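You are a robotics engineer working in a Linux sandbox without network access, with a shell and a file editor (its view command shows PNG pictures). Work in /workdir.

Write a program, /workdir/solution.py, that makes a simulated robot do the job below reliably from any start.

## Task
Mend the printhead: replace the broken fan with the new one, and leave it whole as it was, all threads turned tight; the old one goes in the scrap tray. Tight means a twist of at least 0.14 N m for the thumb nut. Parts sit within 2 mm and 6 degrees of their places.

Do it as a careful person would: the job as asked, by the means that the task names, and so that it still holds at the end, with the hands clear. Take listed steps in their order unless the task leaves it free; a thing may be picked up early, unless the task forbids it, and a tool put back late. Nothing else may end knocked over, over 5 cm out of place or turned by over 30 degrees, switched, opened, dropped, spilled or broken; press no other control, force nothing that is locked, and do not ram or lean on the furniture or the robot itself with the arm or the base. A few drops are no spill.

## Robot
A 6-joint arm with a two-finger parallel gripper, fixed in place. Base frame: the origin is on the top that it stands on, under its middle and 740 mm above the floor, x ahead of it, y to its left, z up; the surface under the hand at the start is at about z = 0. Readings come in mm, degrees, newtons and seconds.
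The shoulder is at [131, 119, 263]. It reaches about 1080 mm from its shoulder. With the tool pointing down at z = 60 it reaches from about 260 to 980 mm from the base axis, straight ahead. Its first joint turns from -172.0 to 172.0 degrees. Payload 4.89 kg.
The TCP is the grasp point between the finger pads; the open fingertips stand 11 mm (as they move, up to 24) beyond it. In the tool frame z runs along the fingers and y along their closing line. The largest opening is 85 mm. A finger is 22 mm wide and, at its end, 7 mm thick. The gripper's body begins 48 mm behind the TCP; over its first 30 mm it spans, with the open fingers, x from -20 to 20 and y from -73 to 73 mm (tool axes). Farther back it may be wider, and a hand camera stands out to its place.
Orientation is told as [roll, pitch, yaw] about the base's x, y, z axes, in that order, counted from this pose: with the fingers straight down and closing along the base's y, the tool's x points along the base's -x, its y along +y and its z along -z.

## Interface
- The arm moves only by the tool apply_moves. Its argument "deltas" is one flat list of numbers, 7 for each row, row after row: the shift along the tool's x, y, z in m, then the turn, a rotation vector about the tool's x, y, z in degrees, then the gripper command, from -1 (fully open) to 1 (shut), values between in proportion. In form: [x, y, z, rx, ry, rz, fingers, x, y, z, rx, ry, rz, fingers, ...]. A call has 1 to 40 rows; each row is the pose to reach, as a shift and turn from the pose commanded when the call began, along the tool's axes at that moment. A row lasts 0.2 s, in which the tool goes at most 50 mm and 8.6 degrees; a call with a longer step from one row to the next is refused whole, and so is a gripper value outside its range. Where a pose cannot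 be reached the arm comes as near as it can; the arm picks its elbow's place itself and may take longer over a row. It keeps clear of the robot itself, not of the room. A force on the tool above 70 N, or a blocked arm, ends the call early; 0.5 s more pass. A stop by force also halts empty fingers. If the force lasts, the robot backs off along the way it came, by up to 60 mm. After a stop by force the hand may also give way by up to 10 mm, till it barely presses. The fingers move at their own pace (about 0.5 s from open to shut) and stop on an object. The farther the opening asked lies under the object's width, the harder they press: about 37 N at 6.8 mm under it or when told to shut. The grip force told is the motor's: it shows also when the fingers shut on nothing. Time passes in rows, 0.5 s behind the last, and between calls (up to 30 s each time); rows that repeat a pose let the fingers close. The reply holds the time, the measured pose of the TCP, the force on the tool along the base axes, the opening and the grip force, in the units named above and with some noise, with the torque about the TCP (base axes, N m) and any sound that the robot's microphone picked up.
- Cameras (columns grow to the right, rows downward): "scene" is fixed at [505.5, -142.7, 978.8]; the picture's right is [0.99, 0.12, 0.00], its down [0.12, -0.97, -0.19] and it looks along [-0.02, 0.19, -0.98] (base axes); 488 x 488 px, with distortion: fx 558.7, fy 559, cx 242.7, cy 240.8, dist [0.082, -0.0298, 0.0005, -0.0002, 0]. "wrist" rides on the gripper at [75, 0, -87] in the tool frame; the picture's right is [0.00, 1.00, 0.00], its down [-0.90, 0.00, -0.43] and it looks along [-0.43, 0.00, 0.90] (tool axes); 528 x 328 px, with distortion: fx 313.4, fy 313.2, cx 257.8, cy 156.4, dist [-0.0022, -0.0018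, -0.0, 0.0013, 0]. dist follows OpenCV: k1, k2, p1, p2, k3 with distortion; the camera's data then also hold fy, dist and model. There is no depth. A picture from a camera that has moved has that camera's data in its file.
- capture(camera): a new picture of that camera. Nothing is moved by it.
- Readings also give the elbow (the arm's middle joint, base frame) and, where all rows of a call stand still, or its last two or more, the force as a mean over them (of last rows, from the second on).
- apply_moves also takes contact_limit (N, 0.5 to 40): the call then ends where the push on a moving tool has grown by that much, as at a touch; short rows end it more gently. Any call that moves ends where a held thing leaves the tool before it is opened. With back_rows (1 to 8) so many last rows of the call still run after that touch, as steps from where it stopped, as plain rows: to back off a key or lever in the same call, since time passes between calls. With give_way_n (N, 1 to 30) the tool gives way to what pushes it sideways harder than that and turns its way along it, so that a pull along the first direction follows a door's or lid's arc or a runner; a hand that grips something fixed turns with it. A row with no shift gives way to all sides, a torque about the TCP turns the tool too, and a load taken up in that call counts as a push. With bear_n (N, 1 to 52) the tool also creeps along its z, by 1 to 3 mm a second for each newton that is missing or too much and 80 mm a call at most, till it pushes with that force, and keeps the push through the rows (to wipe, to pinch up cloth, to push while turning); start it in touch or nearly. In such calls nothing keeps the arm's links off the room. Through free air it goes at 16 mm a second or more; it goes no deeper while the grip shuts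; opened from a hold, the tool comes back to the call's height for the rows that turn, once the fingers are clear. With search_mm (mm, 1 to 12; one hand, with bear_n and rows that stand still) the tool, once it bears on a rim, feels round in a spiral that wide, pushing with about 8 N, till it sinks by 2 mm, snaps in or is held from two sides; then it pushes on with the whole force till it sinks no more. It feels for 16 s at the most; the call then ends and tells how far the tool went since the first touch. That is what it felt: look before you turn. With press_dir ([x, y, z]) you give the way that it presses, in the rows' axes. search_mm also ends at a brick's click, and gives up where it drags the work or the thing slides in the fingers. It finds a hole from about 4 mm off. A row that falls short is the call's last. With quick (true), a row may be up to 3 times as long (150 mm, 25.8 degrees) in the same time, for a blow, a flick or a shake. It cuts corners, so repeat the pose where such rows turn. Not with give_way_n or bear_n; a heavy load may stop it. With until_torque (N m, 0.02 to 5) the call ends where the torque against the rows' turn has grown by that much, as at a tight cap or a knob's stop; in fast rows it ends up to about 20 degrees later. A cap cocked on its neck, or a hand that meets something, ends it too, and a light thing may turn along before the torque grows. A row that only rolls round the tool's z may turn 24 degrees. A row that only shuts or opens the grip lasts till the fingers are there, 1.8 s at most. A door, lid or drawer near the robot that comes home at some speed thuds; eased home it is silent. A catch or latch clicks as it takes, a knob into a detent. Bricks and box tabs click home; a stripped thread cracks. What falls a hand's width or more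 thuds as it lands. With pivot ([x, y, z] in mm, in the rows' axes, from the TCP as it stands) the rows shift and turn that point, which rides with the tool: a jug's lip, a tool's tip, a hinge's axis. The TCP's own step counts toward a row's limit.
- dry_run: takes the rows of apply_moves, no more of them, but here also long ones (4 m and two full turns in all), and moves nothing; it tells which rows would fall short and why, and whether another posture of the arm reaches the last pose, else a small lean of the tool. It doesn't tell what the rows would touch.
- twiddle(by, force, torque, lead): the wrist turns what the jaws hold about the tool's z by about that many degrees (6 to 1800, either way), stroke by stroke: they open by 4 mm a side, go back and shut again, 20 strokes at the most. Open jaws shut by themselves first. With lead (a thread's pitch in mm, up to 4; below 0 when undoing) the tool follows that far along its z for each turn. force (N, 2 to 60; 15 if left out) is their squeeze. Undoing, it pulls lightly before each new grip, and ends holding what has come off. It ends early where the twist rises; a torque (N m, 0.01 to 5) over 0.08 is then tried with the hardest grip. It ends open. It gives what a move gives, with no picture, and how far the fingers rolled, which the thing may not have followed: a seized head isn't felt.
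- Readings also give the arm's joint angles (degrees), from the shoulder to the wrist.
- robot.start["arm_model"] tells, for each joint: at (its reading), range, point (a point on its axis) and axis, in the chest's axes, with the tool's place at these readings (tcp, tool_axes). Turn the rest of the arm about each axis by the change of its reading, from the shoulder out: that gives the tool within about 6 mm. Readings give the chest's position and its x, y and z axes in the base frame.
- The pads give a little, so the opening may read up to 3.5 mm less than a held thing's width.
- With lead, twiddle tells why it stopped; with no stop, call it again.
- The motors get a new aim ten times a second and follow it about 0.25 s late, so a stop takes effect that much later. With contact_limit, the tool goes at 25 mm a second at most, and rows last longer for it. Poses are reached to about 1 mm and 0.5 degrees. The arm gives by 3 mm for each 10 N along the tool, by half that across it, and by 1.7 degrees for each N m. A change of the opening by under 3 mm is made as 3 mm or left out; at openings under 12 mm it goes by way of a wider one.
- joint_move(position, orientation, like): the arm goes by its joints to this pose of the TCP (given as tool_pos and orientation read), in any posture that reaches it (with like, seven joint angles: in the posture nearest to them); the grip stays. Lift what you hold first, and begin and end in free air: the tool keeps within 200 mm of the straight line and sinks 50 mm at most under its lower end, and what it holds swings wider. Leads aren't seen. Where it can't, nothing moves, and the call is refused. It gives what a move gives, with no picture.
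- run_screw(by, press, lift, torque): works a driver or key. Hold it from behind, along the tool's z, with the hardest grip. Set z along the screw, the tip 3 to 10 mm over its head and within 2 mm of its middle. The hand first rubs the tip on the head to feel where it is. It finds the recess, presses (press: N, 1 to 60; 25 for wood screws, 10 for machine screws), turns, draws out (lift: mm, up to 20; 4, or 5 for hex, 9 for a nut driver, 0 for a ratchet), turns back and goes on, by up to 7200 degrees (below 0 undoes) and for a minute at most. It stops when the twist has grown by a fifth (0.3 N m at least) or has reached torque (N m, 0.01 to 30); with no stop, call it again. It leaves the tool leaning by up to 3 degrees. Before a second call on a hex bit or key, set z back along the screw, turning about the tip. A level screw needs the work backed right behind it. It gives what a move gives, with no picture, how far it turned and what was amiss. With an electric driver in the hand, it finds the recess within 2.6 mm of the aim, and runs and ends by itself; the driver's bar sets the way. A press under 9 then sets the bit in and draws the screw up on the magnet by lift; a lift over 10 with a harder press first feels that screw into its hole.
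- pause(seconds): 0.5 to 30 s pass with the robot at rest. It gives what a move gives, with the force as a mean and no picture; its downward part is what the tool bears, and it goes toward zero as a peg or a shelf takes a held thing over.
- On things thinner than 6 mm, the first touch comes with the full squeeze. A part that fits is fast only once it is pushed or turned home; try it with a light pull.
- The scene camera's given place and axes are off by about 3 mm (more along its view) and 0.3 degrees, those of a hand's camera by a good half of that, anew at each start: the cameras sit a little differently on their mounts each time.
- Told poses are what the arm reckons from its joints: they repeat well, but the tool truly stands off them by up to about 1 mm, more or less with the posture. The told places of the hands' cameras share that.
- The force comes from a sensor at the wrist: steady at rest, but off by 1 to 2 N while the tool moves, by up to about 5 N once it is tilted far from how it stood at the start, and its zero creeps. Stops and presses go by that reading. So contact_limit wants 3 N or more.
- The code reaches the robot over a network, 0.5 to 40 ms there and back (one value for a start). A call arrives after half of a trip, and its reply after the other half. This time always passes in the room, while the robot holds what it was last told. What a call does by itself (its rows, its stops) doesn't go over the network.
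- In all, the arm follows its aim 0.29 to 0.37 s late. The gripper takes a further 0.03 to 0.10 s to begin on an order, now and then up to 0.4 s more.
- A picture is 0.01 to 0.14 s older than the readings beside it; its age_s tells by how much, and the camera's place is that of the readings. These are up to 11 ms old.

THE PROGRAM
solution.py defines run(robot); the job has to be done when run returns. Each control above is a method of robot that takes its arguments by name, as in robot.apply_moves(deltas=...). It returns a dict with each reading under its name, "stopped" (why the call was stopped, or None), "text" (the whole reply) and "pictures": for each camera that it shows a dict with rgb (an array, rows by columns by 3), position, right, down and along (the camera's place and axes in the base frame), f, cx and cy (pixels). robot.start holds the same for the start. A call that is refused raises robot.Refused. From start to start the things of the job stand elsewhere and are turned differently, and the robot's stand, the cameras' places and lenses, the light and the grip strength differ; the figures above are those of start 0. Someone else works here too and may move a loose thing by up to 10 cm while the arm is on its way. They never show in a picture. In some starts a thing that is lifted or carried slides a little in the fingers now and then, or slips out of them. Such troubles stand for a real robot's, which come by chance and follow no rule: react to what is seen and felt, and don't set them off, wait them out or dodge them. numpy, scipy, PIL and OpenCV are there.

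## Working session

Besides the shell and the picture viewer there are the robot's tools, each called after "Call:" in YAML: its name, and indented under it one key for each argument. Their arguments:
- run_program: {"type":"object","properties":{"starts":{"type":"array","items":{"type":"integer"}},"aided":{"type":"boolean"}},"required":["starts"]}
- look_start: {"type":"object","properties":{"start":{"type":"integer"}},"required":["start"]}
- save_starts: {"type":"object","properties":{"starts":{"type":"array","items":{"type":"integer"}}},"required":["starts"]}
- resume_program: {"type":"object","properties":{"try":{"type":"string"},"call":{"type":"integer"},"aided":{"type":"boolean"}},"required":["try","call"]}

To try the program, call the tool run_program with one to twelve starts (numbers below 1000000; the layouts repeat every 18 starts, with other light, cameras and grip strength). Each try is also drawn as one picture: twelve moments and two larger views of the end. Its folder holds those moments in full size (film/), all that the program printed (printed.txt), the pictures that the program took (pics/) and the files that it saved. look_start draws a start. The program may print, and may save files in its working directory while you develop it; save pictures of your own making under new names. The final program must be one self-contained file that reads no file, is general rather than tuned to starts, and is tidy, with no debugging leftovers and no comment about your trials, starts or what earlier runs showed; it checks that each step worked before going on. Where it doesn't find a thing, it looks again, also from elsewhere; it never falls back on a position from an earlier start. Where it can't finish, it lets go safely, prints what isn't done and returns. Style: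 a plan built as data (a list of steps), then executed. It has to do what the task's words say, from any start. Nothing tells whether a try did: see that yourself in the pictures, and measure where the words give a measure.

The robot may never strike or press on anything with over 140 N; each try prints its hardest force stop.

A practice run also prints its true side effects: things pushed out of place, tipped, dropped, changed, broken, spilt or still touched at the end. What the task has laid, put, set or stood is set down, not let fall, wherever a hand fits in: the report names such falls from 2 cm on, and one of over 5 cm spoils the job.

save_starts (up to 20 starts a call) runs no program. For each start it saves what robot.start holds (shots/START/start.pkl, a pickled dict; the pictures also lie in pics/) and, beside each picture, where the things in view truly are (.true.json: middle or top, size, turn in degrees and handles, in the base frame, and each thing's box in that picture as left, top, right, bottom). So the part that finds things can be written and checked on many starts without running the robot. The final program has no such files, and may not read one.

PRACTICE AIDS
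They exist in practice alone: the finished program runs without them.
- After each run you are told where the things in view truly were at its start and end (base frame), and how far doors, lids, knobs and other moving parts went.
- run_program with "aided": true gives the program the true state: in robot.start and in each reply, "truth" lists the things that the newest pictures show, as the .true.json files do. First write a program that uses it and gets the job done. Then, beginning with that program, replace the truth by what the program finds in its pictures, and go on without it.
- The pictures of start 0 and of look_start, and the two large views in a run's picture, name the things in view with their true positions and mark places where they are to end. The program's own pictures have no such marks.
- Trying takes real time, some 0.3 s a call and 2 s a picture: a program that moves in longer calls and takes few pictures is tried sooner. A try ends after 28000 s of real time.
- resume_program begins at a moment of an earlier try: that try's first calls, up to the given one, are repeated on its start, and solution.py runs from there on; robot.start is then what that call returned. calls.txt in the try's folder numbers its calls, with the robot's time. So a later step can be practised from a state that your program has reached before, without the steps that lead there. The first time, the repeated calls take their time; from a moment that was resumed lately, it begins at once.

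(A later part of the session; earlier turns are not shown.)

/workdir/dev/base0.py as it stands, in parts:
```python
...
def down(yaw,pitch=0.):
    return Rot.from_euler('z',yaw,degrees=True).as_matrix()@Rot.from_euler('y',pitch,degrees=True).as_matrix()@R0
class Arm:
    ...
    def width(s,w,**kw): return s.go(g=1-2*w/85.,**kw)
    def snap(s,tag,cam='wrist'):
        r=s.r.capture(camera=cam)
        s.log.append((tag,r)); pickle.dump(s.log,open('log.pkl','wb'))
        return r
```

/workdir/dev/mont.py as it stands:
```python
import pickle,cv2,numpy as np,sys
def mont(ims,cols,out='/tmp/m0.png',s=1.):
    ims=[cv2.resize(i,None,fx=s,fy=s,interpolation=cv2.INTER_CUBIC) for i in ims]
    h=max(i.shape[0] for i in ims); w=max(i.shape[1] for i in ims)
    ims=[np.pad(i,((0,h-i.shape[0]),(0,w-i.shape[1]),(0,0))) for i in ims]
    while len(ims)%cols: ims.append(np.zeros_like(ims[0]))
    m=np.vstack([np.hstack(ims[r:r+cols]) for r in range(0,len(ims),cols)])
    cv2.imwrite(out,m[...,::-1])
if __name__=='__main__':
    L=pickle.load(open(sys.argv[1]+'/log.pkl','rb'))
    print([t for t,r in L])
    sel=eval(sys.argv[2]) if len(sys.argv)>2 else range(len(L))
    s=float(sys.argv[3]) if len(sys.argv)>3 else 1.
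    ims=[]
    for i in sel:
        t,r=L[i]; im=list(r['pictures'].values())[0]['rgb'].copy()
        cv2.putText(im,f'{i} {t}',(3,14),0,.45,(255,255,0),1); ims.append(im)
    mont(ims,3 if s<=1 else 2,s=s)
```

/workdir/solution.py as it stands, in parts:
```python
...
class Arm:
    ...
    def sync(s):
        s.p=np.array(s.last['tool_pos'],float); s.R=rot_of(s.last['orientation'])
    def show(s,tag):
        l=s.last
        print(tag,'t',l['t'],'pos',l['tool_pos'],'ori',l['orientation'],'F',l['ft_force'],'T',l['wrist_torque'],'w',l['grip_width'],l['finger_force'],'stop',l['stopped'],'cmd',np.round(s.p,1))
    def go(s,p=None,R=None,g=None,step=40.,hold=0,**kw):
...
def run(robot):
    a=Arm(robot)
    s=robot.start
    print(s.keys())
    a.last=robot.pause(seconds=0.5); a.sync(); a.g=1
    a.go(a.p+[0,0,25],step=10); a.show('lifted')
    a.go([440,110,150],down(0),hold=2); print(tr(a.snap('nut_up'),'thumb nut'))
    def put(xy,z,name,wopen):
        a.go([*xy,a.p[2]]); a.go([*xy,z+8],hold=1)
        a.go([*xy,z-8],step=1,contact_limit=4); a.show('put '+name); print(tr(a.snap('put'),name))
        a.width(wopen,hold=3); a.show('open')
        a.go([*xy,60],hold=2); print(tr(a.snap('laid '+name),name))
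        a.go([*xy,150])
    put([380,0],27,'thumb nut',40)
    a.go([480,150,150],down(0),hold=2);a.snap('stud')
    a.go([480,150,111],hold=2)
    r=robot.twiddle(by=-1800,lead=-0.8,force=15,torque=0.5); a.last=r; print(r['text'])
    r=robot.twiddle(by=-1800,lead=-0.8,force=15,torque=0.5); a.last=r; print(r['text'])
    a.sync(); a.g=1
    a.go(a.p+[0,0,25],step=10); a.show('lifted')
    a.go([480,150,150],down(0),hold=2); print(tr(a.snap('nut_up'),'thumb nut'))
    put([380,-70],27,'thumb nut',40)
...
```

```bash
cd /workdir; head -50 runs/004_start0/printed.txt | cut -c1-230 | grep -v -e chest -e elbow -e "joint"; python3 dev/mont.py runs/004_start0 "[0,1,2,3,4,8]" 1.
```

```text
lifted t 240.3 pos [439.9, 110.3, 147.6] ori [0.8, 0.3, 149.4] F [0.5, 0.3, -0.5] T [-0.05, 0.06, -0.01] w 22.1 37.0 stop None cmd [439.9 110.4 147.1]
[('thumb nut', [480.0, 150.0, 91.0], 0.0, 0, [84.0, 99.0]), ('thumb nut', [440.0, 110.0, 129.0], -3.0, 1, [121.0, 137.0])]
put thumb nut t 250.1 pos [380.0, -0.0, 29.0] ori [-0.1, -0.1, 0.4] F [0.2, 0.1, -0.3] T [-0.02, 0.02, 0.01] w 22.1 36.6 stop stopped in row 9: the force on the tool changed by as much as was asked; the commanded pose now lies on 
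[('thumb nut', [480.0, 150.0, 91.0], 0.0, 0, [84.0, 99.0]), ('thumb nut', [381.0, -1.0, 8.0], -3.0, 0, [0.0, 15.0])]
open t 251.7 pos [380.0, -0.0, 29.0] ori [-0.1, -0.1, 0.4] F [0.3, 0.5, -0.3] T [-0.06, 0.04, 0.0] w 39.7 0.1 stop None cmd [380.  -0.  29.]
[('thumb nut', [480.0, 150.0, 91.0], 0.0, 0, [84.0, 99.0]), ('thumb nut', [381.0, 0.0, 8.0], -3.0, 0, [0.0, 15.0])]
t: 319.4
tool_pos: [479.7, 149.8, 114.0]
orientation: [-0.9, -0.2, 149.8]
ft_force: [0.6, 0.4, -0.4]
mean force: [0.67, 0.21, -0.12]
wrist_torque: [-0.05, 0.07, 0.01]
grip_width: 32.8
finger_force: 0.1
fingers rolled: -870.0
strokes: 6
t: 392.0
tool_pos: [480.0, 149.9, 116.2]
orientation: [0.0, -0.5, 149.6]
ft_force: [0.8, -0.1, -0.2]
mean force: [0.69, -0.15, -0.12]
wrist_torque: [0.01, 0.11, 0.0]
grip_width: 32.8
finger_force: 0.2
fingers rolled: -900.0
strokes: 6
lifted t 393.1 pos [480.2, 149.8, 141.2] ori [0.0, -0.4, 149.6] F [0.6, 0.1, 0.2] T [-0.01, 0.09, 0.0] w 0.0 29.8 stop stopped in row 3: the held thing left the tool; the commanded pose is now the measured one cmd [480.2 149.8 141
[('thumb nut', [480.0, 150.0, 95.0], -25.0, 0, [88.0, 103.0]), ('thumb nut', [381.0, 0.0, 8.0], -3.0, 0, [0.0, 15.0])]
put thumb nut t 404.4 pos [380.2, -69.9, 24.1] ori [-0.2, -0.1, 0.0] F [0.6, -0.3, 0.4] T [0.04, 0.1, -0.02] w 0.0 29.5 stop stopped in row 13: the force on the tool changed by as much as was asked; the commanded pose now lies on 
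[('thumb nut', [480.0, 150.0, 95.0], -25.0, 0, [88.0, 103.0]), ('thumb nut', [381.0, 0.0, 8.0], -3.0, 0, [0.0, 15.0])]
open t 406.0 pos [380.2, -69.9, 24.0] ori [-0.2, -0.1, 0.0] F [0.3, -0.5, 0.1] T [0.07, 0.05, 0.0] w 40.0 0.0 stop None cmd [380.2 -69.9  24.1]
[('thumb nut', [480.0, 150.0, 95.0], -25.0, 0, [88.0, 103.0]), ('thumb nut', [381.0, 0.0, 8.0], -3.0, 0, [0.0, 15.0])]
at t 424.5 pos [459.8, 129.4, 98.2] ori [0.4, 0.1, 0.2] F [0.7, -0.1, 0.5] T [0.01, 0.1, 0.01] w 68.0 0.0 stop None cmd [460. 130.  98.]
grip t 426.3 pos [459.3, 130.2, 98.6] ori [0.2, 0.2, 0.0] F [-2.6, 0.4, 1.0] T [0.03, 0.09, 0.08] w 49.9 36.9 stop None cmd [460. 130.  98.]
lift t 427.9 pos [459.2, 130.1, 102.8] ori [-0.1, 0.7, 0.1] F [2.0, 3.9, -15.4] T [-0.14, 0.17, 0.11] w 49.9 36.5 stop None cmd [460. 130. 108.]
lift t 429.1 pos [460.1, 129.7, 139.8] ori [0.2, 0.1, -0.1] F [0.8, -0.2, -0.3] T [0.03, 0.1, -0.01] w 0.0 29.2 stop stopped in row 4: the held thing left the tool; the commanded pose is now the measured one cmd [460.1 129.7 139.8
[('fan guard', [460.0, 130.0, 80.0], 0.0, 0, [75.0, 84.0])]
put fan guard t 434.6 pos [460.0, -69.8, 23.9] ori [0.2, 0.1, 0.0] F [0.3, 0.3, 0.6] T [-0.05, 0.07, -0.01] w 0.0 29.6 stop stopped in row 10: the force on the tool changed by as much as was asked; the commanded pose now lies on t
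[('fan guard', [460.0, 130.0, 80.0], 0.0, 0, [75.0, 84.0])]
open t 436.3 pos [460.0, -69.8, 23.9] ori [0.2, 0.1, 0.0] F [0.4, -0.2, 0.1] T [0.04, 0.05, 0.0] w 70.4 0.1 stop None cmd [460.  -69.8  23.9]
[('fan guard', [460.0, 130.0, 80.0], 0.0, 0, [75.0, 84.0])]
['nut_up', 'put', 'laid thumb nut', 'stud', 'nut_up', 'put', 'laid thumb nut', 'fan guard0', 'fan guard90', 'fan guard-90', 'grip', 'held fan guard', 'put', 'laid fan guard', 'fan duct0', 'fan duct90', 'fan duct-90', 'grip', 'held fan duct', 'put', 'laid fan duct', 'broken fan0', 'broken fan90', 'broken fan-90', 'grip', 'held broken fan', 'put', 'laid broken fan', 'bare0', 'bare90', 'bare-90', 'duct90', 'duct-90', 'duct0', 'scene']
```

View /tmp/m0.png

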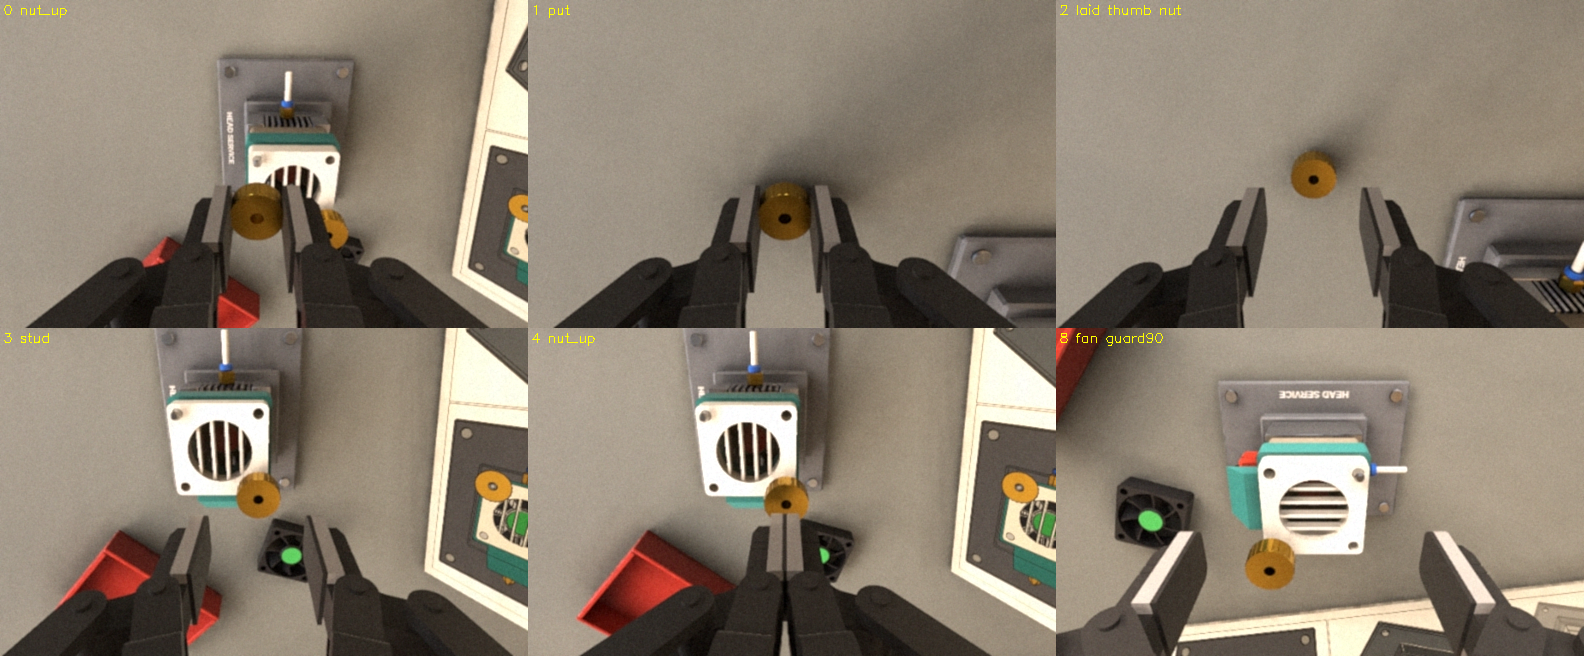

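```bash
cd /workdir; grep -n twiddle runs/004_start0/calls.txt; python3 - <<'EOF'
s=open('solution.py').read()
i=s.index("    a.last=robot.pause"); j=s.index("    def put")
s=s[:i]+s[j:]
i=s.index("    put([380,0]"); j=s.index("    a.sync(); a.g=1\n    a.go(a.p+[0,0,25]")
s=s[:i]+"""    for k in range(4):
        r=robot.twiddle(by=-1800,lead=-0.8,force=15,torque=0.5); a.last=r; a.show('tw'); print(r['text'][-120:])
        if r['stopped']: break
"""+s[j:]
open('solution.py','w').write(s)
EOF
```

```text
24:24 104.6 s twiddle
26:26 167.9 s twiddle
28:28 229.4 s twiddle
30:30 238.1 s twiddle
47:47 319.4 s twiddle
48:48 392.0 s twiddle
```

Call:
resume_program:
  try: "004_start0"
  call: 48
  aided: true

```text
start 0: the program ran to its end; ended at 583 s after 100 calls; force stops 0; side effects: none; picture: runs/005_start0/film.png
truly, at the start (base frame, mm): new fan middle [582.0, 179.0, 8.0], turned -107.0 degrees; fan duct middle [470.0, 130.0, 68.0], turned 0.0 degrees; fan guard middle [460.0, 130.0, 79.0], turned 0.0 degrees; thumb nut middle [480.0, 150.0, 91.0], turned 0.0 degrees; thumb nut middle [440.0, 110.0, 91.0], turned 0.0 degrees; broken fan middle [460.0, 130.0, 54.0], turned 0.0 degrees; scrap tray top [644.0, 32.0, 4.0], turned 138.0 degrees; scrap tray middle [644.0, 32.0, 15.0], turned 138.0 degrees
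truly, at the end (base frame, mm): new fan middle [582.0, 179.0, 8.0], turned -107.0 degrees; fan duct middle [470.0, 10.0, 7.0], turned 0.0 degrees; fan guard middle [460.0, -71.0, 5.0], turned 0.0 degrees; thumb nut middle [382.0, -70.0, 8.0], turned 2.0 degrees; thumb nut middle [381.0, 0.0, 8.0], turned -3.0 degrees; broken fan middle [550.0, -70.0, 8.0], turned 0.0 degrees; scrap tray top [644.0, 32.0, 4.0], turned 138.0 degrees; leaflet middle [384.0, 369.0, 133.0], turned 9.0 degrees; scrap tray middle [644.0, 32.0, 15.0], turned 138.0 degrees
 [0.0, 0.2, -0.1] F [0.5, 0.0, 0.1] T [0.0, 0.08, 0.0] w 54.1 36.4 stop None cmd [460. 130.  94.]
lift t 503.3 pos [459.8, 130.1, 159.4] ori [0.0, 0.2, -0.1] F [0.4, -0.2, -0.2] T [0.03, 0.06, 0.0] w 54.1 36.3 stop None cmd [460. 130. 160.]
[('fan duct', [469.0, 130.0, 144.0], 0.0, 0, [137.0, 151.0])]
put fan duct t 510.2 pos [461.0, 9.8, 22.9] ori [-0.1, -0.1, 0.0] F [1.0, -0.4, 0.5] T [0.07, 0.13, 0.0] w 54.1 36.3 stop stopped in row 16: the force on the tool changed by as much as was asked; the commanded pose now lies on the row's line, as far along as the tool got cmd [461.    9.8  22.9]
[('fan duct', [470.0, 10.0, 7.0], 0.0, 0, [0.0, 14.0])]
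open t 512.0 pos [459.8, 9.9, 22.7] ori [-0.1, -0.1, 0.0] F [1.0, 0.0, -0.1] T [0.0, 0.15, 0.01] w 70.1 0.0 stop None cmd [461.    9.8  22.9]
[('fan duct', [470.0, 10.0, 7.0], 0.0, 0, [0.0, 14.0])]
at t 530.3 pos [459.4, 129.8, 70.2] ori [0.1, 0.3, -0.2] F [0.5, -0.2, 0.5] T [0.02, 0.06, 0.0] w 68.0 0.0 stop None cmd [460. 130.  70.]
grip t 532.1 pos [459.4, 130.0, 70.3] ori [0.1, 0.3, 0.3] F [0.7, -0.2, 0.4] T [0.04, 0.1, 0.0] w 49.9 36.5 stop None cmd [460. 130.  70.]
lift t 533.7 pos [459.3, 130.1, 79.9] ori [0.1, 0.3, 0.3] F [0.8, 0.1, -0.4] T [-0.02, 0.11, -0.01] w 49.9 37.4 stop None cmd [460. 130.  80.]
lift t 536.3 pos [458.9, 130.0, 159.7] ori [0.1, 0.3, 0.3] F [0.3, -0.3, -0.4] T [0.05, 0.04, -0.02] w 49.9 37.4 stop None cmd [460. 130. 160.]
[('broken fan', [459.0, 130.0, 143.0], 0.0, 0, [136.0, 151.0])]
put broken fan t 544.1 pos [549.8, -69.7, 24.1] ori [0.1, 0.1, 0.3] F [0.3, 0.0, 0.0] T [-0.01, 0.02, 0.01] w 49.9 36.9 stop stopped in row 11: the force on the tool changed by as much as was asked; the commanded pose now lies on the row's line, as far along as the tool got cmd [549.8 -69.7  24.1]
[('broken fan', [550.0, -70.0, 8.0], 0.0, 0, [0.0, 15.0])]
open t 545.7 pos [549.8, -69.7, 24.1] ori [0.1, 0.1, 0.3] F [0.4, 0.3, 0.0] T [-0.04, 0.07, 0.01] w 70.1 0.0 stop None cmd [549.8 -69.7  24.1]
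[('broken fan', [550.0, -70.0, 8.0], 0.0, 0, [0.0, 15.0])]
[('new fan', [582.0, 179.0, 8.0], -107.0, 0, [0.0, 15.0]), ('fan duct', [470.0, 10.0, 7.0], 0.0, 0, [0.0, 14.0]), ('fan guard', [460.0, -71.0, 5.0], 0.0, 0, [0.0, 9.0]), ('thumb nut', [382.0, -70.0, 8.0], 2.0, 0, [0.0, 15.0]), ('thumb nut', [381.0, 0.0, 8.0], -3.0, 0, [0.0, 15.0]), ('broken fan', [550.0, -70.0, 8.0], 0.0, 0, [0.0, 15.0]), ('leaflet', [384.0, 369.0, 133.0], 9.0, 0, [0.0, 265.0]), ('scrap tray', [644.0, 32.0, 15.0], 138.0, 0, [0.0, 30.0])]
```

```bash
cd /workdir; cat runs/005_start0/printed.txt | cut -c1-200 | grep -v -e chest -e elbow -e "joint"; python3 dev/mont.py runs/005_start0 "[4,6,7,9,11,13,14,16,18,20,21,23]" 1.
```

```text
tw t 434.6 pos [479.8, 149.9, 121.3] ori [-0.1, 0.1, 149.4] F [0.3, 0.2, -0.2] T [-0.04, 0.06, 0.0] w 22.1 36.9 stop it has come off its thread and is still held cmd [480.  149.8 116. ]
0.0, 1.0, 0.0], [0.0, 0.0, 1.0]]
fingers rolled: -540.0
strokes: 4
stopped: it has come off its thread and is still held
lifted t 435.8 pos [480.0, 150.0, 146.6] ori [-0.1, 0.1, 149.4] F [0.7, -0.2, -0.2] T [0.03, 0.1, -0.01] w 22.1 36.4 stop None cmd [479.8 149.9 146.3]
[('thumb nut', [481.0, 150.0, 130.0], 2.0, 1, [123.0, 138.0]), ('thumb nut', [381.0, 0.0, 8.0], -3.0, 0, [0.0, 15.0])]
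put thumb nut t 446.3 pos [380.9, -69.7, 28.0] ori [0.1, -0.1, 0.1] F [0.8, -0.2, 0.0] T [0.03, 0.12, 0.0] w 22.1 36.6 stop stopped in row 9: the force on the tool changed by as much as was asked; the
[('thumb nut', [382.0, -70.0, 8.0], 2.0, 0, [0.0, 15.0]), ('thumb nut', [381.0, 0.0, 8.0], -3.0, 0, [0.0, 15.0])]
open t 447.9 pos [380.9, -69.7, 27.9] ori [0.1, -0.1, 0.1] F [0.9, 0.0, 0.3] T [0.0, 0.12, -0.01] w 40.0 0.1 stop None cmd [380.9 -69.7  28. ]
[('thumb nut', [382.0, -70.0, 8.0], 2.0, 0, [0.0, 15.0]), ('thumb nut', [381.0, 0.0, 8.0], -3.0, 0, [0.0, 15.0])]
at t 466.4 pos [459.7, 129.7, 97.7] ori [0.0, 0.0, -0.2] F [0.7, -0.1, 0.3] T [0.02, 0.11, 0.01] w 68.5 0.1 stop None cmd [460. 130.  98.]
grip t 467.9 pos [459.8, 129.7, 98.0] ori [0.1, -0.1, -0.2] F [0.7, 0.1, 1.1] T [0.0, 0.08, 0.0] w 49.9 36.7 stop None cmd [460. 130.  98.]
lift t 469.5 pos [460.0, 129.7, 108.1] ori [0.0, -0.1, -0.2] F [1.2, -0.2, -0.2] T [0.03, 0.17, -0.01] w 49.9 36.2 stop None cmd [460. 130. 108.]
lift t 471.7 pos [459.8, 129.6, 159.6] ori [0.0, 0.0, -0.2] F [1.0, 0.2, 0.2] T [-0.02, 0.15, -0.01] w 49.9 36.3 stop None cmd [460. 130. 160.]
[('fan guard', [460.0, 130.0, 141.0], 0.0, 0, [137.0, 146.0])]
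put fan guard t 477.4 pos [459.6, -70.5, 23.2] ori [0.0, 0.1, -0.1] F [0.3, -0.1, 0.6] T [0.02, 0.06, 0.0] w 49.9 36.5 stop stopped in row 10: the force on the tool changed by as much as was asked; th
[('fan guard', [460.0, -71.0, 5.0], 0.0, 0, [0.0, 9.0])]
open t 479.0 pos [459.6, -70.5, 23.2] ori [0.0, 0.1, -0.1] F [0.6, -0.2, 0.4] T [0.03, 0.1, 0.0] w 70.1 0.1 stop None cmd [459.6 -70.5  23.2]
[('fan guard', [460.0, -71.0, 5.0], 0.0, 0, [0.0, 9.0])]
at t 497.7 pos [460.0, 130.3, 83.5] ori [0.0, 0.2, -0.1] F [0.4, -0.1, 0.8] T [0.03, 0.07, 0.0] w 68.0 0.1 stop None cmd [460. 130.  84.]
grip t 499.3 pos [459.8, 130.2, 83.7] ori [0.0, 0.2, -0.1] F [0.2, -0.1, 0.5] T [0.0, 0.03, -0.01] w 54.1 36.0 stop None cmd [460. 130.  84.]
lift t 500.9 pos [460.3, 130.5, 93.8] ori [0.0, 0.2, -0.1] F [0.5, 0.0, 0.1] T [0.0, 0.08, 0.0] w 54.1 36.4 stop None cmd [460. 130.  94.]
lift t 503.3 pos [459.8, 130.1, 159.4] ori [0.0, 0.2, -0.1] F [0.4, -0.2, -0.2] T [0.03, 0.06, 0.0] w 54.1 36.3 stop None cmd [460. 130. 160.]
[('fan duct', [469.0, 130.0, 144.0], 0.0, 0, [137.0, 151.0])]
put fan duct t 510.2 pos [461.0, 9.8, 22.9] ori [-0.1, -0.1, 0.0] F [1.0, -0.4, 0.5] T [0.07, 0.13, 0.0] w 54.1 36.3 stop stopped in row 16: the force on the tool changed by as much as was asked; the 
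[('fan duct', [470.0, 10.0, 7.0], 0.0, 0, [0.0, 14.0])]
open t 512.0 pos [459.8, 9.9, 22.7] ori [-0.1, -0.1, 0.0] F [1.0, 0.0, -0.1] T [0.0, 0.15, 0.01] w 70.1 0.0 stop None cmd [461.    9.8  22.9]
[('fan duct', [470.0, 10.0, 7.0], 0.0, 0, [0.0, 14.0])]
at t 530.3 pos [459.4, 129.8, 70.2] ori [0.1, 0.3, -0.2] F [0.5, -0.2, 0.5] T [0.02, 0.06, 0.0] w 68.0 0.0 stop None cmd [460. 130.  70.]
grip t 532.1 pos [459.4, 130.0, 70.3] ori [0.1, 0.3, 0.3] F [0.7, -0.2, 0.4] T [0.04, 0.1, 0.0] w 49.9 36.5 stop None cmd [460. 130.  70.]
lift t 533.7 pos [459.3, 130.1, 79.9] ori [0.1, 0.3, 0.3] F [0.8, 0.1, -0.4] T [-0.02, 0.11, -0.01] w 49.9 37.4 stop None cmd [460. 130.  80.]
lift t 536.3 pos [458.9, 130.0, 159.7] ori [0.1, 0.3, 0.3] F [0.3, -0.3, -0.4] T [0.05, 0.04, -0.02] w 49.9 37.4 stop None cmd [460. 130. 160.]
[('broken fan', [459.0, 130.0, 143.0], 0.0, 0, [136.0, 151.0])]
put broken fan t 544.1 pos [549.8, -69.7, 24.1] ori [0.1, 0.1, 0.3] F [0.3, 0.0, 0.0] T [-0.01, 0.02, 0.01] w 49.9 36.9 stop stopped in row 11: the force on the tool changed by as much as was asked; t
[('broken fan', [550.0, -70.0, 8.0], 0.0, 0, [0.0, 15.0])]
open t 545.7 pos [549.8, -69.7, 24.1] ori [0.1, 0.1, 0.3] F [0.4, 0.3, 0.0] T [-0.04, 0.07, 0.01] w 70.1 0.0 stop None cmd [549.8 -69.7  24.1]
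[('broken fan', [550.0, -70.0, 8.0], 0.0, 0, [0.0, 15.0])]
[('new fan', [582.0, 179.0, 8.0], -107.0, 0, [0.0, 15.0]), ('fan duct', [470.0, 10.0, 7.0], 0.0, 0, [0.0, 14.0]), ('fan guard', [460.0, -71.0, 5.0], 0.0, 0, [0.0, 9.0]), ('thumb nut', [382.0, -70.0, 8
['nut_up', 'put', 'laid thumb nut', 'fan guard0', 'fan guard90', 'fan guard-90', 'grip', 'held fan guard', 'put', 'laid fan guard', 'fan duct0', 'fan duct90', 'fan duct-90', 'grip', 'held fan duct', 'put', 'laid fan duct', 'broken fan0', 'broken fan90', 'broken fan-90', 'grip', 'held broken fan', 'put', 'laid broken fan', 'bare0', 'bare90', 'bare-90', 'duct90', 'duct-90', 'duct0', 'scene']
```

View /tmp/m0.png

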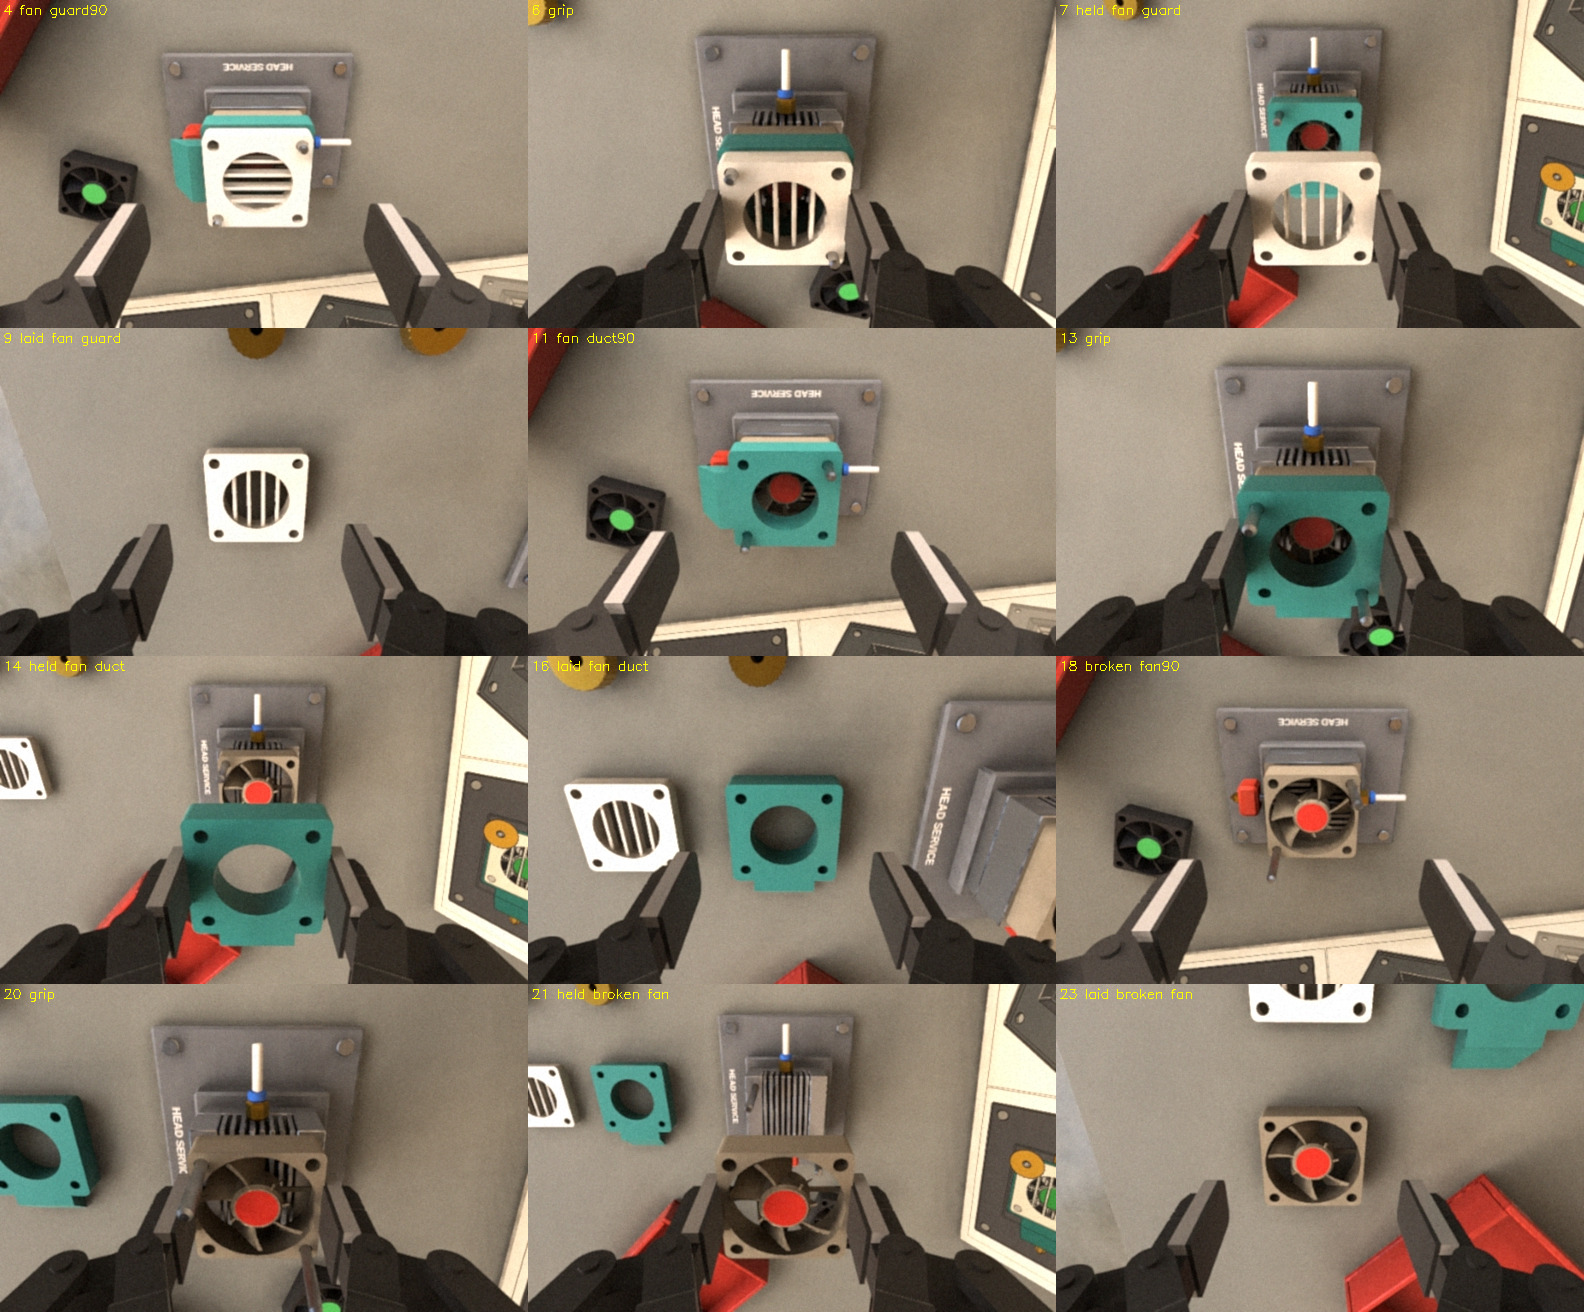

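```bash
cd /workdir; cat dev/base0.py > solution.py; cat >> solution.py <<'EOF'
def tr(r,name=None):
    return [(x['name'],x['centre'],x['yaw'],x['tilt'],x['foot_top_z']) for x in r.get('truth',[]) if (name is None or x['name']==name) and 'centre' in x]
def run(robot):
    a=Arm(robot)
    a.last=robot.pause(seconds=0.5); a.sync(); a.g=-1
    def pick(xy,yaw,z,wopen):
        a.go([*xy,150],down(yaw),g=1-2*wopen/85)
        a.go([*xy,z],hold=2); a.go(g=1,hold=3); a.show('grip'); a.snap('grip')
        a.go([*xy,150],step=20)
    for yaw in (-17,73,-107,130):
        a.go([582,179,150],down(yaw)); a.go([582,179,50],hold=2); a.snap('newfan'); a.go([582,179,150])
    pick([582,179],-17,24,70)
    a.go([460,130,150],down(0))
    for dx,dy in ((0,0),(0.7,0),(1.4,0),(2.1,0),(2.8,0),(0,-1),(0,-2)):
        a.go([460+dx,130+dy,122],down(0),hold=1); q=a.snap('hover'); print(dx,dy,tr(q,'new fan'))
        a.go([460+dx,130+dy,100],step=1.5,contact_limit=4); a.show('ins')
        a.go([*a.p[:2],122],step=5)
    a.go([460,130,122],down(0),hold=1)
    a.go([460,130,62],step=3,contact_limit=5); a.show('ins');print(tr(a.snap('in'),'new fan'))
    a.width(68,hold=3); a.go([460,130,150]); print(tr(a.snap('in'),'new fan'))
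    for name,xy,z,z1 in (('fan duct',[460,10],23.5,84),('fan guard',[460,-71],23.5,98)):
        pick(xy,0,z,70)
        a.go([460,130,150]); a.go([460,130,122],hold=1); print(tr(a.snap('hover'),name))
        a.go([460,130,z1-6],step=3,contact_limit=5); a.show('ins')
        a.width(68,hold=3); a.go([460,130,150]); print(tr(a.snap('in'),name))
    pick([381,0],0,28,40)
    a.go([440,110,150])
    for dx,dy in ((0,0),(0.7,0),(1.4,0),(2.1,0),(2.8,0),(0,-1),(0,-2),(0,0)):
        a.go([440+dx,110+dy,127],down(0),hold=1); q=a.snap('hover'); print(dx,dy,tr(q,'thumb nut'))
        a.go([440+dx,110+dy,110],step=.7,contact_limit=4); a.show('ins')
        if (dx,dy)==(0,0): print(tr(a.snap('on'),'thumb nut'))
        last=a.p.copy()
        a.go([*a.p[:2],127],step=5)
    a.go(last,step=2,hold=1); a.show('on')
    for k in range(5):
        r=robot.twiddle(by=1800,lead=0.8,force=15,torque=0.2); a.last=r; a.show('tw'); print(r['text'][-160:]); print(tr(a.snap('tw'),'thumb nut'))
        if r['stopped']: break
EOF
```

```text
(no output)
```

Call:
resume_program:
  try: "005_start0"
  call: 115
  aided: true

```text
start 0: the program ran to its end; ended at 854 s after 128 calls; force stops 1, the hardest at 70 N; side effects: none; picture: runs/006_start0/film.png
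truly, at the start (base frame, mm): new fan middle [582.0, 179.0, 8.0], turned -107.0 degrees; fan duct middle [470.0, 130.0, 68.0], turned 0.0 degrees; fan guard middle [460.0, 130.0, 79.0], turned 0.0 degrees; thumb nut middle [480.0, 150.0, 91.0], turned 0.0 degrees; thumb nut middle [440.0, 110.0, 91.0], turned 0.0 degrees; broken fan middle [460.0, 130.0, 54.0], turned 0.0 degrees; scrap tray top [644.0, 32.0, 4.0], turned 138.0 degrees; scrap tray middle [644.0, 32.0, 15.0], turned 138.0 degrees
truly, at the end (base frame, mm): new fan middle [635.0, 197.0, 8.0], turned -107.0 degrees; fan duct middle [471.0, 10.0, 7.0], turned 0.0 degrees; fan guard middle [460.0, -71.0, 5.0], turned 0.0 degrees; thumb nut middle [382.0, -70.0, 8.0], turned 2.0 degrees; thumb nut middle [440.0, 110.0, 91.0], turned -159.0 degrees; broken fan middle [460.0, 130.0, 54.0], turned 0.0 degrees; scrap tray top [644.0, 32.0, 4.0], turned 138.0 degrees; scrap tray middle [644.0, 32.0, 15.0], turned 138.0 degrees; leaflet middle [370.0, 406.0, 133.0], turned 18.0 degrees
s on the row's line, as far along as the tool got cmd [440.4 108.  120.8]
0 -2 [('thumb nut', [382.0, -70.0, 8.0], 2.0, 0, [0.0, 15.0]), ('thumb nut', [438.0, 108.0, 104.0], -14.0, 1, [96.0, 111.0])]
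ins t 695.1 pos [439.8, 107.8, 120.9] ori [0.2, -0.1, -0.2] F [0.5, 0.0, 0.4] T [0.01, 0.07, 0.0] w 21.6 36.8 stop stopped in row 12: the force on the tool changed by as much as was asked; the commanded pose now lies on the row's line, as far along as the tool got cmd [439.8 107.8 120.9]
0 0 [('thumb nut', [382.0, -70.0, 8.0], 2.0, 0, [0.0, 15.0]), ('thumb nut', [438.0, 110.0, 104.0], -13.0, 1, [96.0, 111.0])]
ins t 700.0 pos [440.7, 109.9, 120.4] ori [0.2, -0.1, 0.3] F [0.9, -0.3, 0.0] T [0.06, 0.06, -0.01] w 21.6 36.0 stop stopped in row 12: the force on the tool changed by as much as was asked; the commanded pose now lies on the row's line, as far along as the tool got cmd [440.7 109.9 120.4]
[('thumb nut', [382.0, -70.0, 8.0], 2.0, 0, [0.0, 15.0]), ('thumb nut', [440.0, 110.0, 97.0], -13.0, 5, [88.0, 106.0])]
on t 702.6 pos [440.5, 110.4, 121.0] ori [0.2, -0.1, 0.3] F [1.6, 0.3, 0.3] T [0.03, 0.06, -0.01] w 21.6 37.2 stop None cmd [440.7 109.9 120.4]
tw t 762.1 pos [440.1, 110.2, 118.3] ori [-0.9, -0.6, -150.2] F [0.9, -0.3, -0.8] T [0.05, 0.15, -0.01] w 32.3 0.1 stop None cmd [440.7 109.9 120.4]
sition: [0.0, 0.1, 263.0]
chest axes: [[1.0, 0.0, 0.0], [0.0, 1.0, 0.0], [0.0, 0.0, 1.0]]
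stops so far: 1, the hardest at 70 N
fingers rolled: 1050.0
strokes: 7
[('thumb nut', [382.0, -70.0, 8.0], 2.0, 0, [0.0, 15.0]), ('thumb nut', [440.0, 110.0, 94.0], 16.0, 0, [87.0, 102.0])]
tw t 830.4 pos [440.6, 110.0, 115.0] ori [-1.3, 0.0, -150.7] F [0.3, -0.6, -0.1] T [0.09, 0.07, -0.01] w 32.3 0.0 stop None cmd [440.7 109.9 120.4]
sition: [0.0, 0.1, 263.0]
chest axes: [[1.0, 0.0, 0.0], [0.0, 1.0, 0.0], [0.0, 0.0, 1.0]]
stops so far: 1, the hardest at 70 N
fingers rolled: 1080.0
strokes: 7
[('thumb nut', [382.0, -70.0, 8.0], 2.0, 0, [0.0, 15.0]), ('thumb nut', [440.0, 110.0, 92.0], 16.0, 0, [84.0, 99.0])]
tw t 853.7 pos [440.2, 109.9, 114.3] ori [-0.8, 1.1, -91.5] F [0.8, -0.2, -0.8] T [0.04, 0.11, -0.02] w 32.3 0.0 stop the twist at the wrist rose to the torque asked for cmd [440.7 109.9 120.4]
, 1.0, 0.0], [0.0, 0.0, 1.0]]
stops so far: 1, the hardest at 70 N
fingers rolled: 131.0
strokes: 3
stopped: the twist at the wrist rose to the torque asked for
[('thumb nut', [382.0, -70.0, 8.0], 2.0, 0, [0.0, 15.0]), ('thumb nut', [440.0, 110.0, 91.0], -159.0, 0, [84.0, 99.0])]
```

```bash
cd /workdir; tail -3 runs/005_start0/calls.txt; cat runs/006_start0/printed.txt | cut -c1-170 | grep -v -e chest -e elbow -e "joint"
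```

```text
146 581.3 s apply_moves
147 583.1 s apply_moves
148 583.1 s capture
grip t 558.8 pos [582.4, 177.8, 23.9] ori [-0.3, -0.2, -170.6] F [0.4, 0.0, 0.6] T [0.01, 0.1, 0.0] w 0.0 29.5 stop None cmd [582. 179.  24.]
0 0 [('new fan', [635.0, 197.0, 8.0], -107.0, 0, [0.0, 15.0])]
ins t 566.8 pos [670.4, 276.0, 99.5] ori [-0.3, -0.3, -153.9] F [0.5, -0.2, 0.7] T [0.03, 0.07, -0.01] w 0.0 29.5 stop None cmd [460. 130. 100.]
0.7 0 [('new fan', [635.0, 197.0, 8.0], -107.0, 0, [0.0, 15.0])]
ins t 572.9 pos [669.8, 275.2, 99.5] ori [-0.3, -0.3, -153.9] F [0.1, 0.2, 0.2] T [-0.02, 0.02, 0.0] w 0.0 29.6 stop None cmd [460.7 130.  100. ]
1.4 0 [('new fan', [635.0, 197.0, 8.0], -107.0, 0, [0.0, 15.0])]
ins t 579.1 pos [669.2, 275.2, 100.2] ori [-0.3, -0.3, -153.9] F [0.5, -0.3, 0.4] T [0.03, 0.06, -0.01] w 0.0 29.4 stop None cmd [461.4 130.  100. ]
2.1 0 [('new fan', [635.0, 197.0, 8.0], -107.0, 0, [0.0, 15.0])]
ins t 585.3 pos [668.2, 274.9, 99.6] ori [-0.3, -0.3, -153.9] F [0.5, -0.4, 0.3] T [0.04, 0.08, 0.0] w 0.0 29.4 stop None cmd [462.1 130.  100. ]
2.8 0 [('new fan', [635.0, 197.0, 8.0], -107.0, 0, [0.0, 15.0])]
ins t 591.4 pos [668.1, 274.2, 100.0] ori [-0.3, -0.3, -153.9] F [0.7, -0.1, 0.3] T [0.02, 0.12, 0.0] w 0.0 29.6 stop None cmd [462.8 130.  100. ]
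0 -1 [('new fan', [635.0, 197.0, 8.0], -107.0, 0, [0.0, 15.0])]
ins t 597.6 pos [669.5, 276.8, 100.0] ori [-0.3, -0.3, -153.9] F [0.3, 0.1, 0.3] T [-0.02, 0.04, -0.01] w 0.0 29.7 stop None cmd [460. 129. 100.]
0 -2 [('new fan', [635.0, 197.0, 8.0], -107.0, 0, [0.0, 15.0])]
ins t 603.7 pos [669.3, 277.9, 99.7] ori [-0.3, -0.3, -153.9] F [0.7, -0.2, 0.3] T [0.02, 0.1, -0.01] w 0.0 29.5 stop None cmd [460. 128. 100.]
ins t 610.9 pos [670.2, 276.3, 61.3] ori [-0.3, -0.3, -153.9] F [0.4, -0.2, -0.2] T [0.02, 0.06, 0.01] w 0.0 29.8 stop None cmd [460. 130.  62.]
[('new fan', [635.0, 197.0, 8.0], -107.0, 0, [0.0, 15.0])]
[('new fan', [635.0, 197.0, 8.0], -107.0, 0, [0.0, 15.0])]
grip t 619.2 pos [617.8, 381.0, 55.6] ori [-0.9, -0.1, -152.6] F [0.9, -0.3, 0.4] T [0.03, 0.13, 0.0] w 0.0 28.0 stop None cmd [460.   10.   23.5]
[('fan duct', [471.0, 10.0, 7.0], 0.0, 0, [0.0, 14.0])]
ins t 627.1 pos [673.1, 274.1, 108.5] ori [-0.9, 0.0, -152.6] F [0.4, -0.8, 0.1] T [0.11, 0.06, -0.01] w 0.0 27.9 stop None cmd [460. 130.  78.]
[('fan duct', [471.0, 10.0, 7.0], 0.0, 0, [0.0, 14.0])]
grip t 634.7 pos [616.3, 392.0, 91.1] ori [-2.1, 0.3, -152.4] F [0.2, -0.4, 0.2] T [0.07, 0.03, -0.01] w 0.0 28.0 stop None cmd [616.3 391.9  89.9]
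[('fan guard', [460.0, -71.0, 5.0], 0.0, 0, [0.0, 9.0])]
ins t 645.8 pos [460.5, 130.3, 93.1] ori [-2.1, 0.4, -152.4] F [0.8, -0.7, 0.2] T [0.09, 0.13, 0.0] w 0.0 28.4 stop None cmd [460. 130.  92.]
[('fan guard', [460.0, -71.0, 5.0], 0.0, 0, [0.0, 9.0])]
grip t 656.6 pos [380.9, -0.7, 29.4] ori [-0.1, -0.2, -0.1] F [0.4, 0.3, 0.0] T [-0.04, 0.07, -0.01] w 22.1 36.9 stop None cmd [381.   0.  28.]
0 0 [('thumb nut', [382.0, -70.0, 8.0], 2.0, 0, [0.0, 15.0]), ('thumb nut', [439.0, 110.0, 106.0], -4.0, 2, [99.0, 114.0])]
ins t 664.8 pos [440.3, 110.3, 118.0] ori [0.0, -0.1, 0.0] F [0.6, -0.4, 0.2] T [0.1, 0.08, 0.0] w 22.1 36.5 stop stopped in row 17: the force on the tool changed by as m
[('thumb nut', [382.0, -70.0, 8.0], 2.0, 0, [0.0, 15.0]), ('thumb nut', [440.0, 110.0, 96.0], -4.0, 0, [89.0, 104.0])]
0.7 0 [('thumb nut', [382.0, -70.0, 8.0], 2.0, 0, [0.0, 15.0]), ('thumb nut', [440.0, 109.0, 105.0], -4.0, 0, [97.0, 113.0])]
ins t 670.2 pos [440.3, 110.1, 118.4] ori [0.0, -0.1, -0.1] F [0.3, 0.0, -0.2] T [0.08, 0.06, 0.01] w 22.1 37.1 stop stopped in row 14: the force on the tool changed by a
1.4 0 [('thumb nut', [382.0, -70.0, 8.0], 2.0, 0, [0.0, 15.0]), ('thumb nut', [441.0, 109.0, 105.0], -6.0, 0, [98.0, 113.0])]
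ins t 675.4 pos [441.6, 110.2, 118.9] ori [-0.1, -0.1, -0.1] F [0.5, -0.4, 0.1] T [0.09, 0.07, 0.0] w 21.6 36.6 stop stopped in row 14: the force on the tool changed by a
2.1 0 [('thumb nut', [382.0, -70.0, 8.0], 2.0, 0, [0.0, 15.0]), ('thumb nut', [440.0, 109.0, 104.0], -12.0, 0, [97.0, 112.0])]
ins t 680.2 pos [442.3, 110.2, 120.4] ori [0.0, -0.1, -0.1] F [1.1, 0.0, -0.4] T [0.08, 0.07, -0.01] w 21.6 36.8 stop stopped in row 11: the force on the tool changed by 
2.8 0 [('thumb nut', [382.0, -70.0, 8.0], 2.0, 0, [0.0, 15.0]), ('thumb nut', [440.0, 109.0, 105.0], -12.0, 5, [96.0, 113.0])]
ins t 685.4 pos [442.4, 110.2, 119.4] ori [0.1, 0.5, 0.5] F [0.3, 0.4, -0.1] T [-0.01, 0.05, 0.01] w 21.6 37.3 stop stopped in row 14: the force on the tool changed by as
0 -1 [('thumb nut', [382.0, -70.0, 8.0], 2.0, 0, [0.0, 15.0]), ('thumb nut', [438.0, 108.0, 104.0], -14.0, 1, [96.0, 112.0])]
ins t 690.2 pos [440.4, 108.0, 120.8] ori [-0.3, -0.2, -0.2] F [0.6, -0.2, 0.4] T [0.03, 0.08, -0.02] w 21.6 36.4 stop stopped in row 12: the force on the tool changed by
0 -2 [('thumb nut', [382.0, -70.0, 8.0], 2.0, 0, [0.0, 15.0]), ('thumb nut', [438.0, 108.0, 104.0], -14.0, 1, [96.0, 111.0])]
ins t 695.1 pos [439.8, 107.8, 120.9] ori [0.2, -0.1, -0.2] F [0.5, 0.0, 0.4] T [0.01, 0.07, 0.0] w 21.6 36.8 stop stopped in row 12: the force on the tool changed by as 
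0 0 [('thumb nut', [382.0, -70.0, 8.0], 2.0, 0, [0.0, 15.0]), ('thumb nut', [438.0, 110.0, 104.0], -13.0, 1, [96.0, 111.0])]
ins t 700.0 pos [440.7, 109.9, 120.4] ori [0.2, -0.1, 0.3] F [0.9, -0.3, 0.0] T [0.06, 0.06, -0.01] w 21.6 36.0 stop stopped in row 12: the force on the tool changed by a
[('thumb nut', [382.0, -70.0, 8.0], 2.0, 0, [0.0, 15.0]), ('thumb nut', [440.0, 110.0, 97.0], -13.0, 5, [88.0, 106.0])]
on t 702.6 pos [440.5, 110.4, 121.0] ori [0.2, -0.1, 0.3] F [1.6, 0.3, 0.3] T [0.03, 0.06, -0.01] w 21.6 37.2 stop None cmd [440.7 109.9 120.4]
tw t 762.1 pos [440.1, 110.2, 118.3] ori [-0.9, -0.6, -150.2] F [0.9, -0.3, -0.8] T [0.05, 0.15, -0.01] w 32.3 0.1 stop None cmd [440.7 109.9 120.4]
sition: [0.0, 0.1, 263.0]
stops so far: 1, the hardest at 70 N
fingers rolled: 1050.0
strokes: 7
[('thumb nut', [382.0, -70.0, 8.0], 2.0, 0, [0.0, 15.0]), ('thumb nut', [440.0, 110.0, 94.0], 16.0, 0, [87.0, 102.0])]
tw t 830.4 pos [440.6, 110.0, 115.0] ori [-1.3, 0.0, -150.7] F [0.3, -0.6, -0.1] T [0.09, 0.07, -0.01] w 32.3 0.0 stop None cmd [440.7 109.9 120.4]
sition: [0.0, 0.1, 263.0]
stops so far: 1, the hardest at 70 N
fingers rolled: 1080.0
strokes: 7
[('thumb nut', [382.0, -70.0, 8.0], 2.0, 0, [0.0, 15.0]), ('thumb nut', [440.0, 110.0, 92.0], 16.0, 0, [84.0, 99.0])]
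tw t 853.7 pos [440.2, 109.9, 114.3] ori [-0.8, 1.1, -91.5] F [0.8, -0.2, -0.8] T [0.04, 0.11, -0.02] w 32.3 0.0 stop the twist at the wrist rose to the torque asked for 
, 1.0, 0.0], [0.0, 0.0, 1.0]]
stops so far: 1, the hardest at 70 N
fingers rolled: 131.0
strokes: 3
stopped: the twist at the wrist rose to the torque asked for
[('thumb nut', [382.0, -70.0, 8.0], 2.0, 0, [0.0, 15.0]), ('thumb nut', [440.0, 110.0, 91.0], -159.0, 0, [84.0, 99.0])]
```

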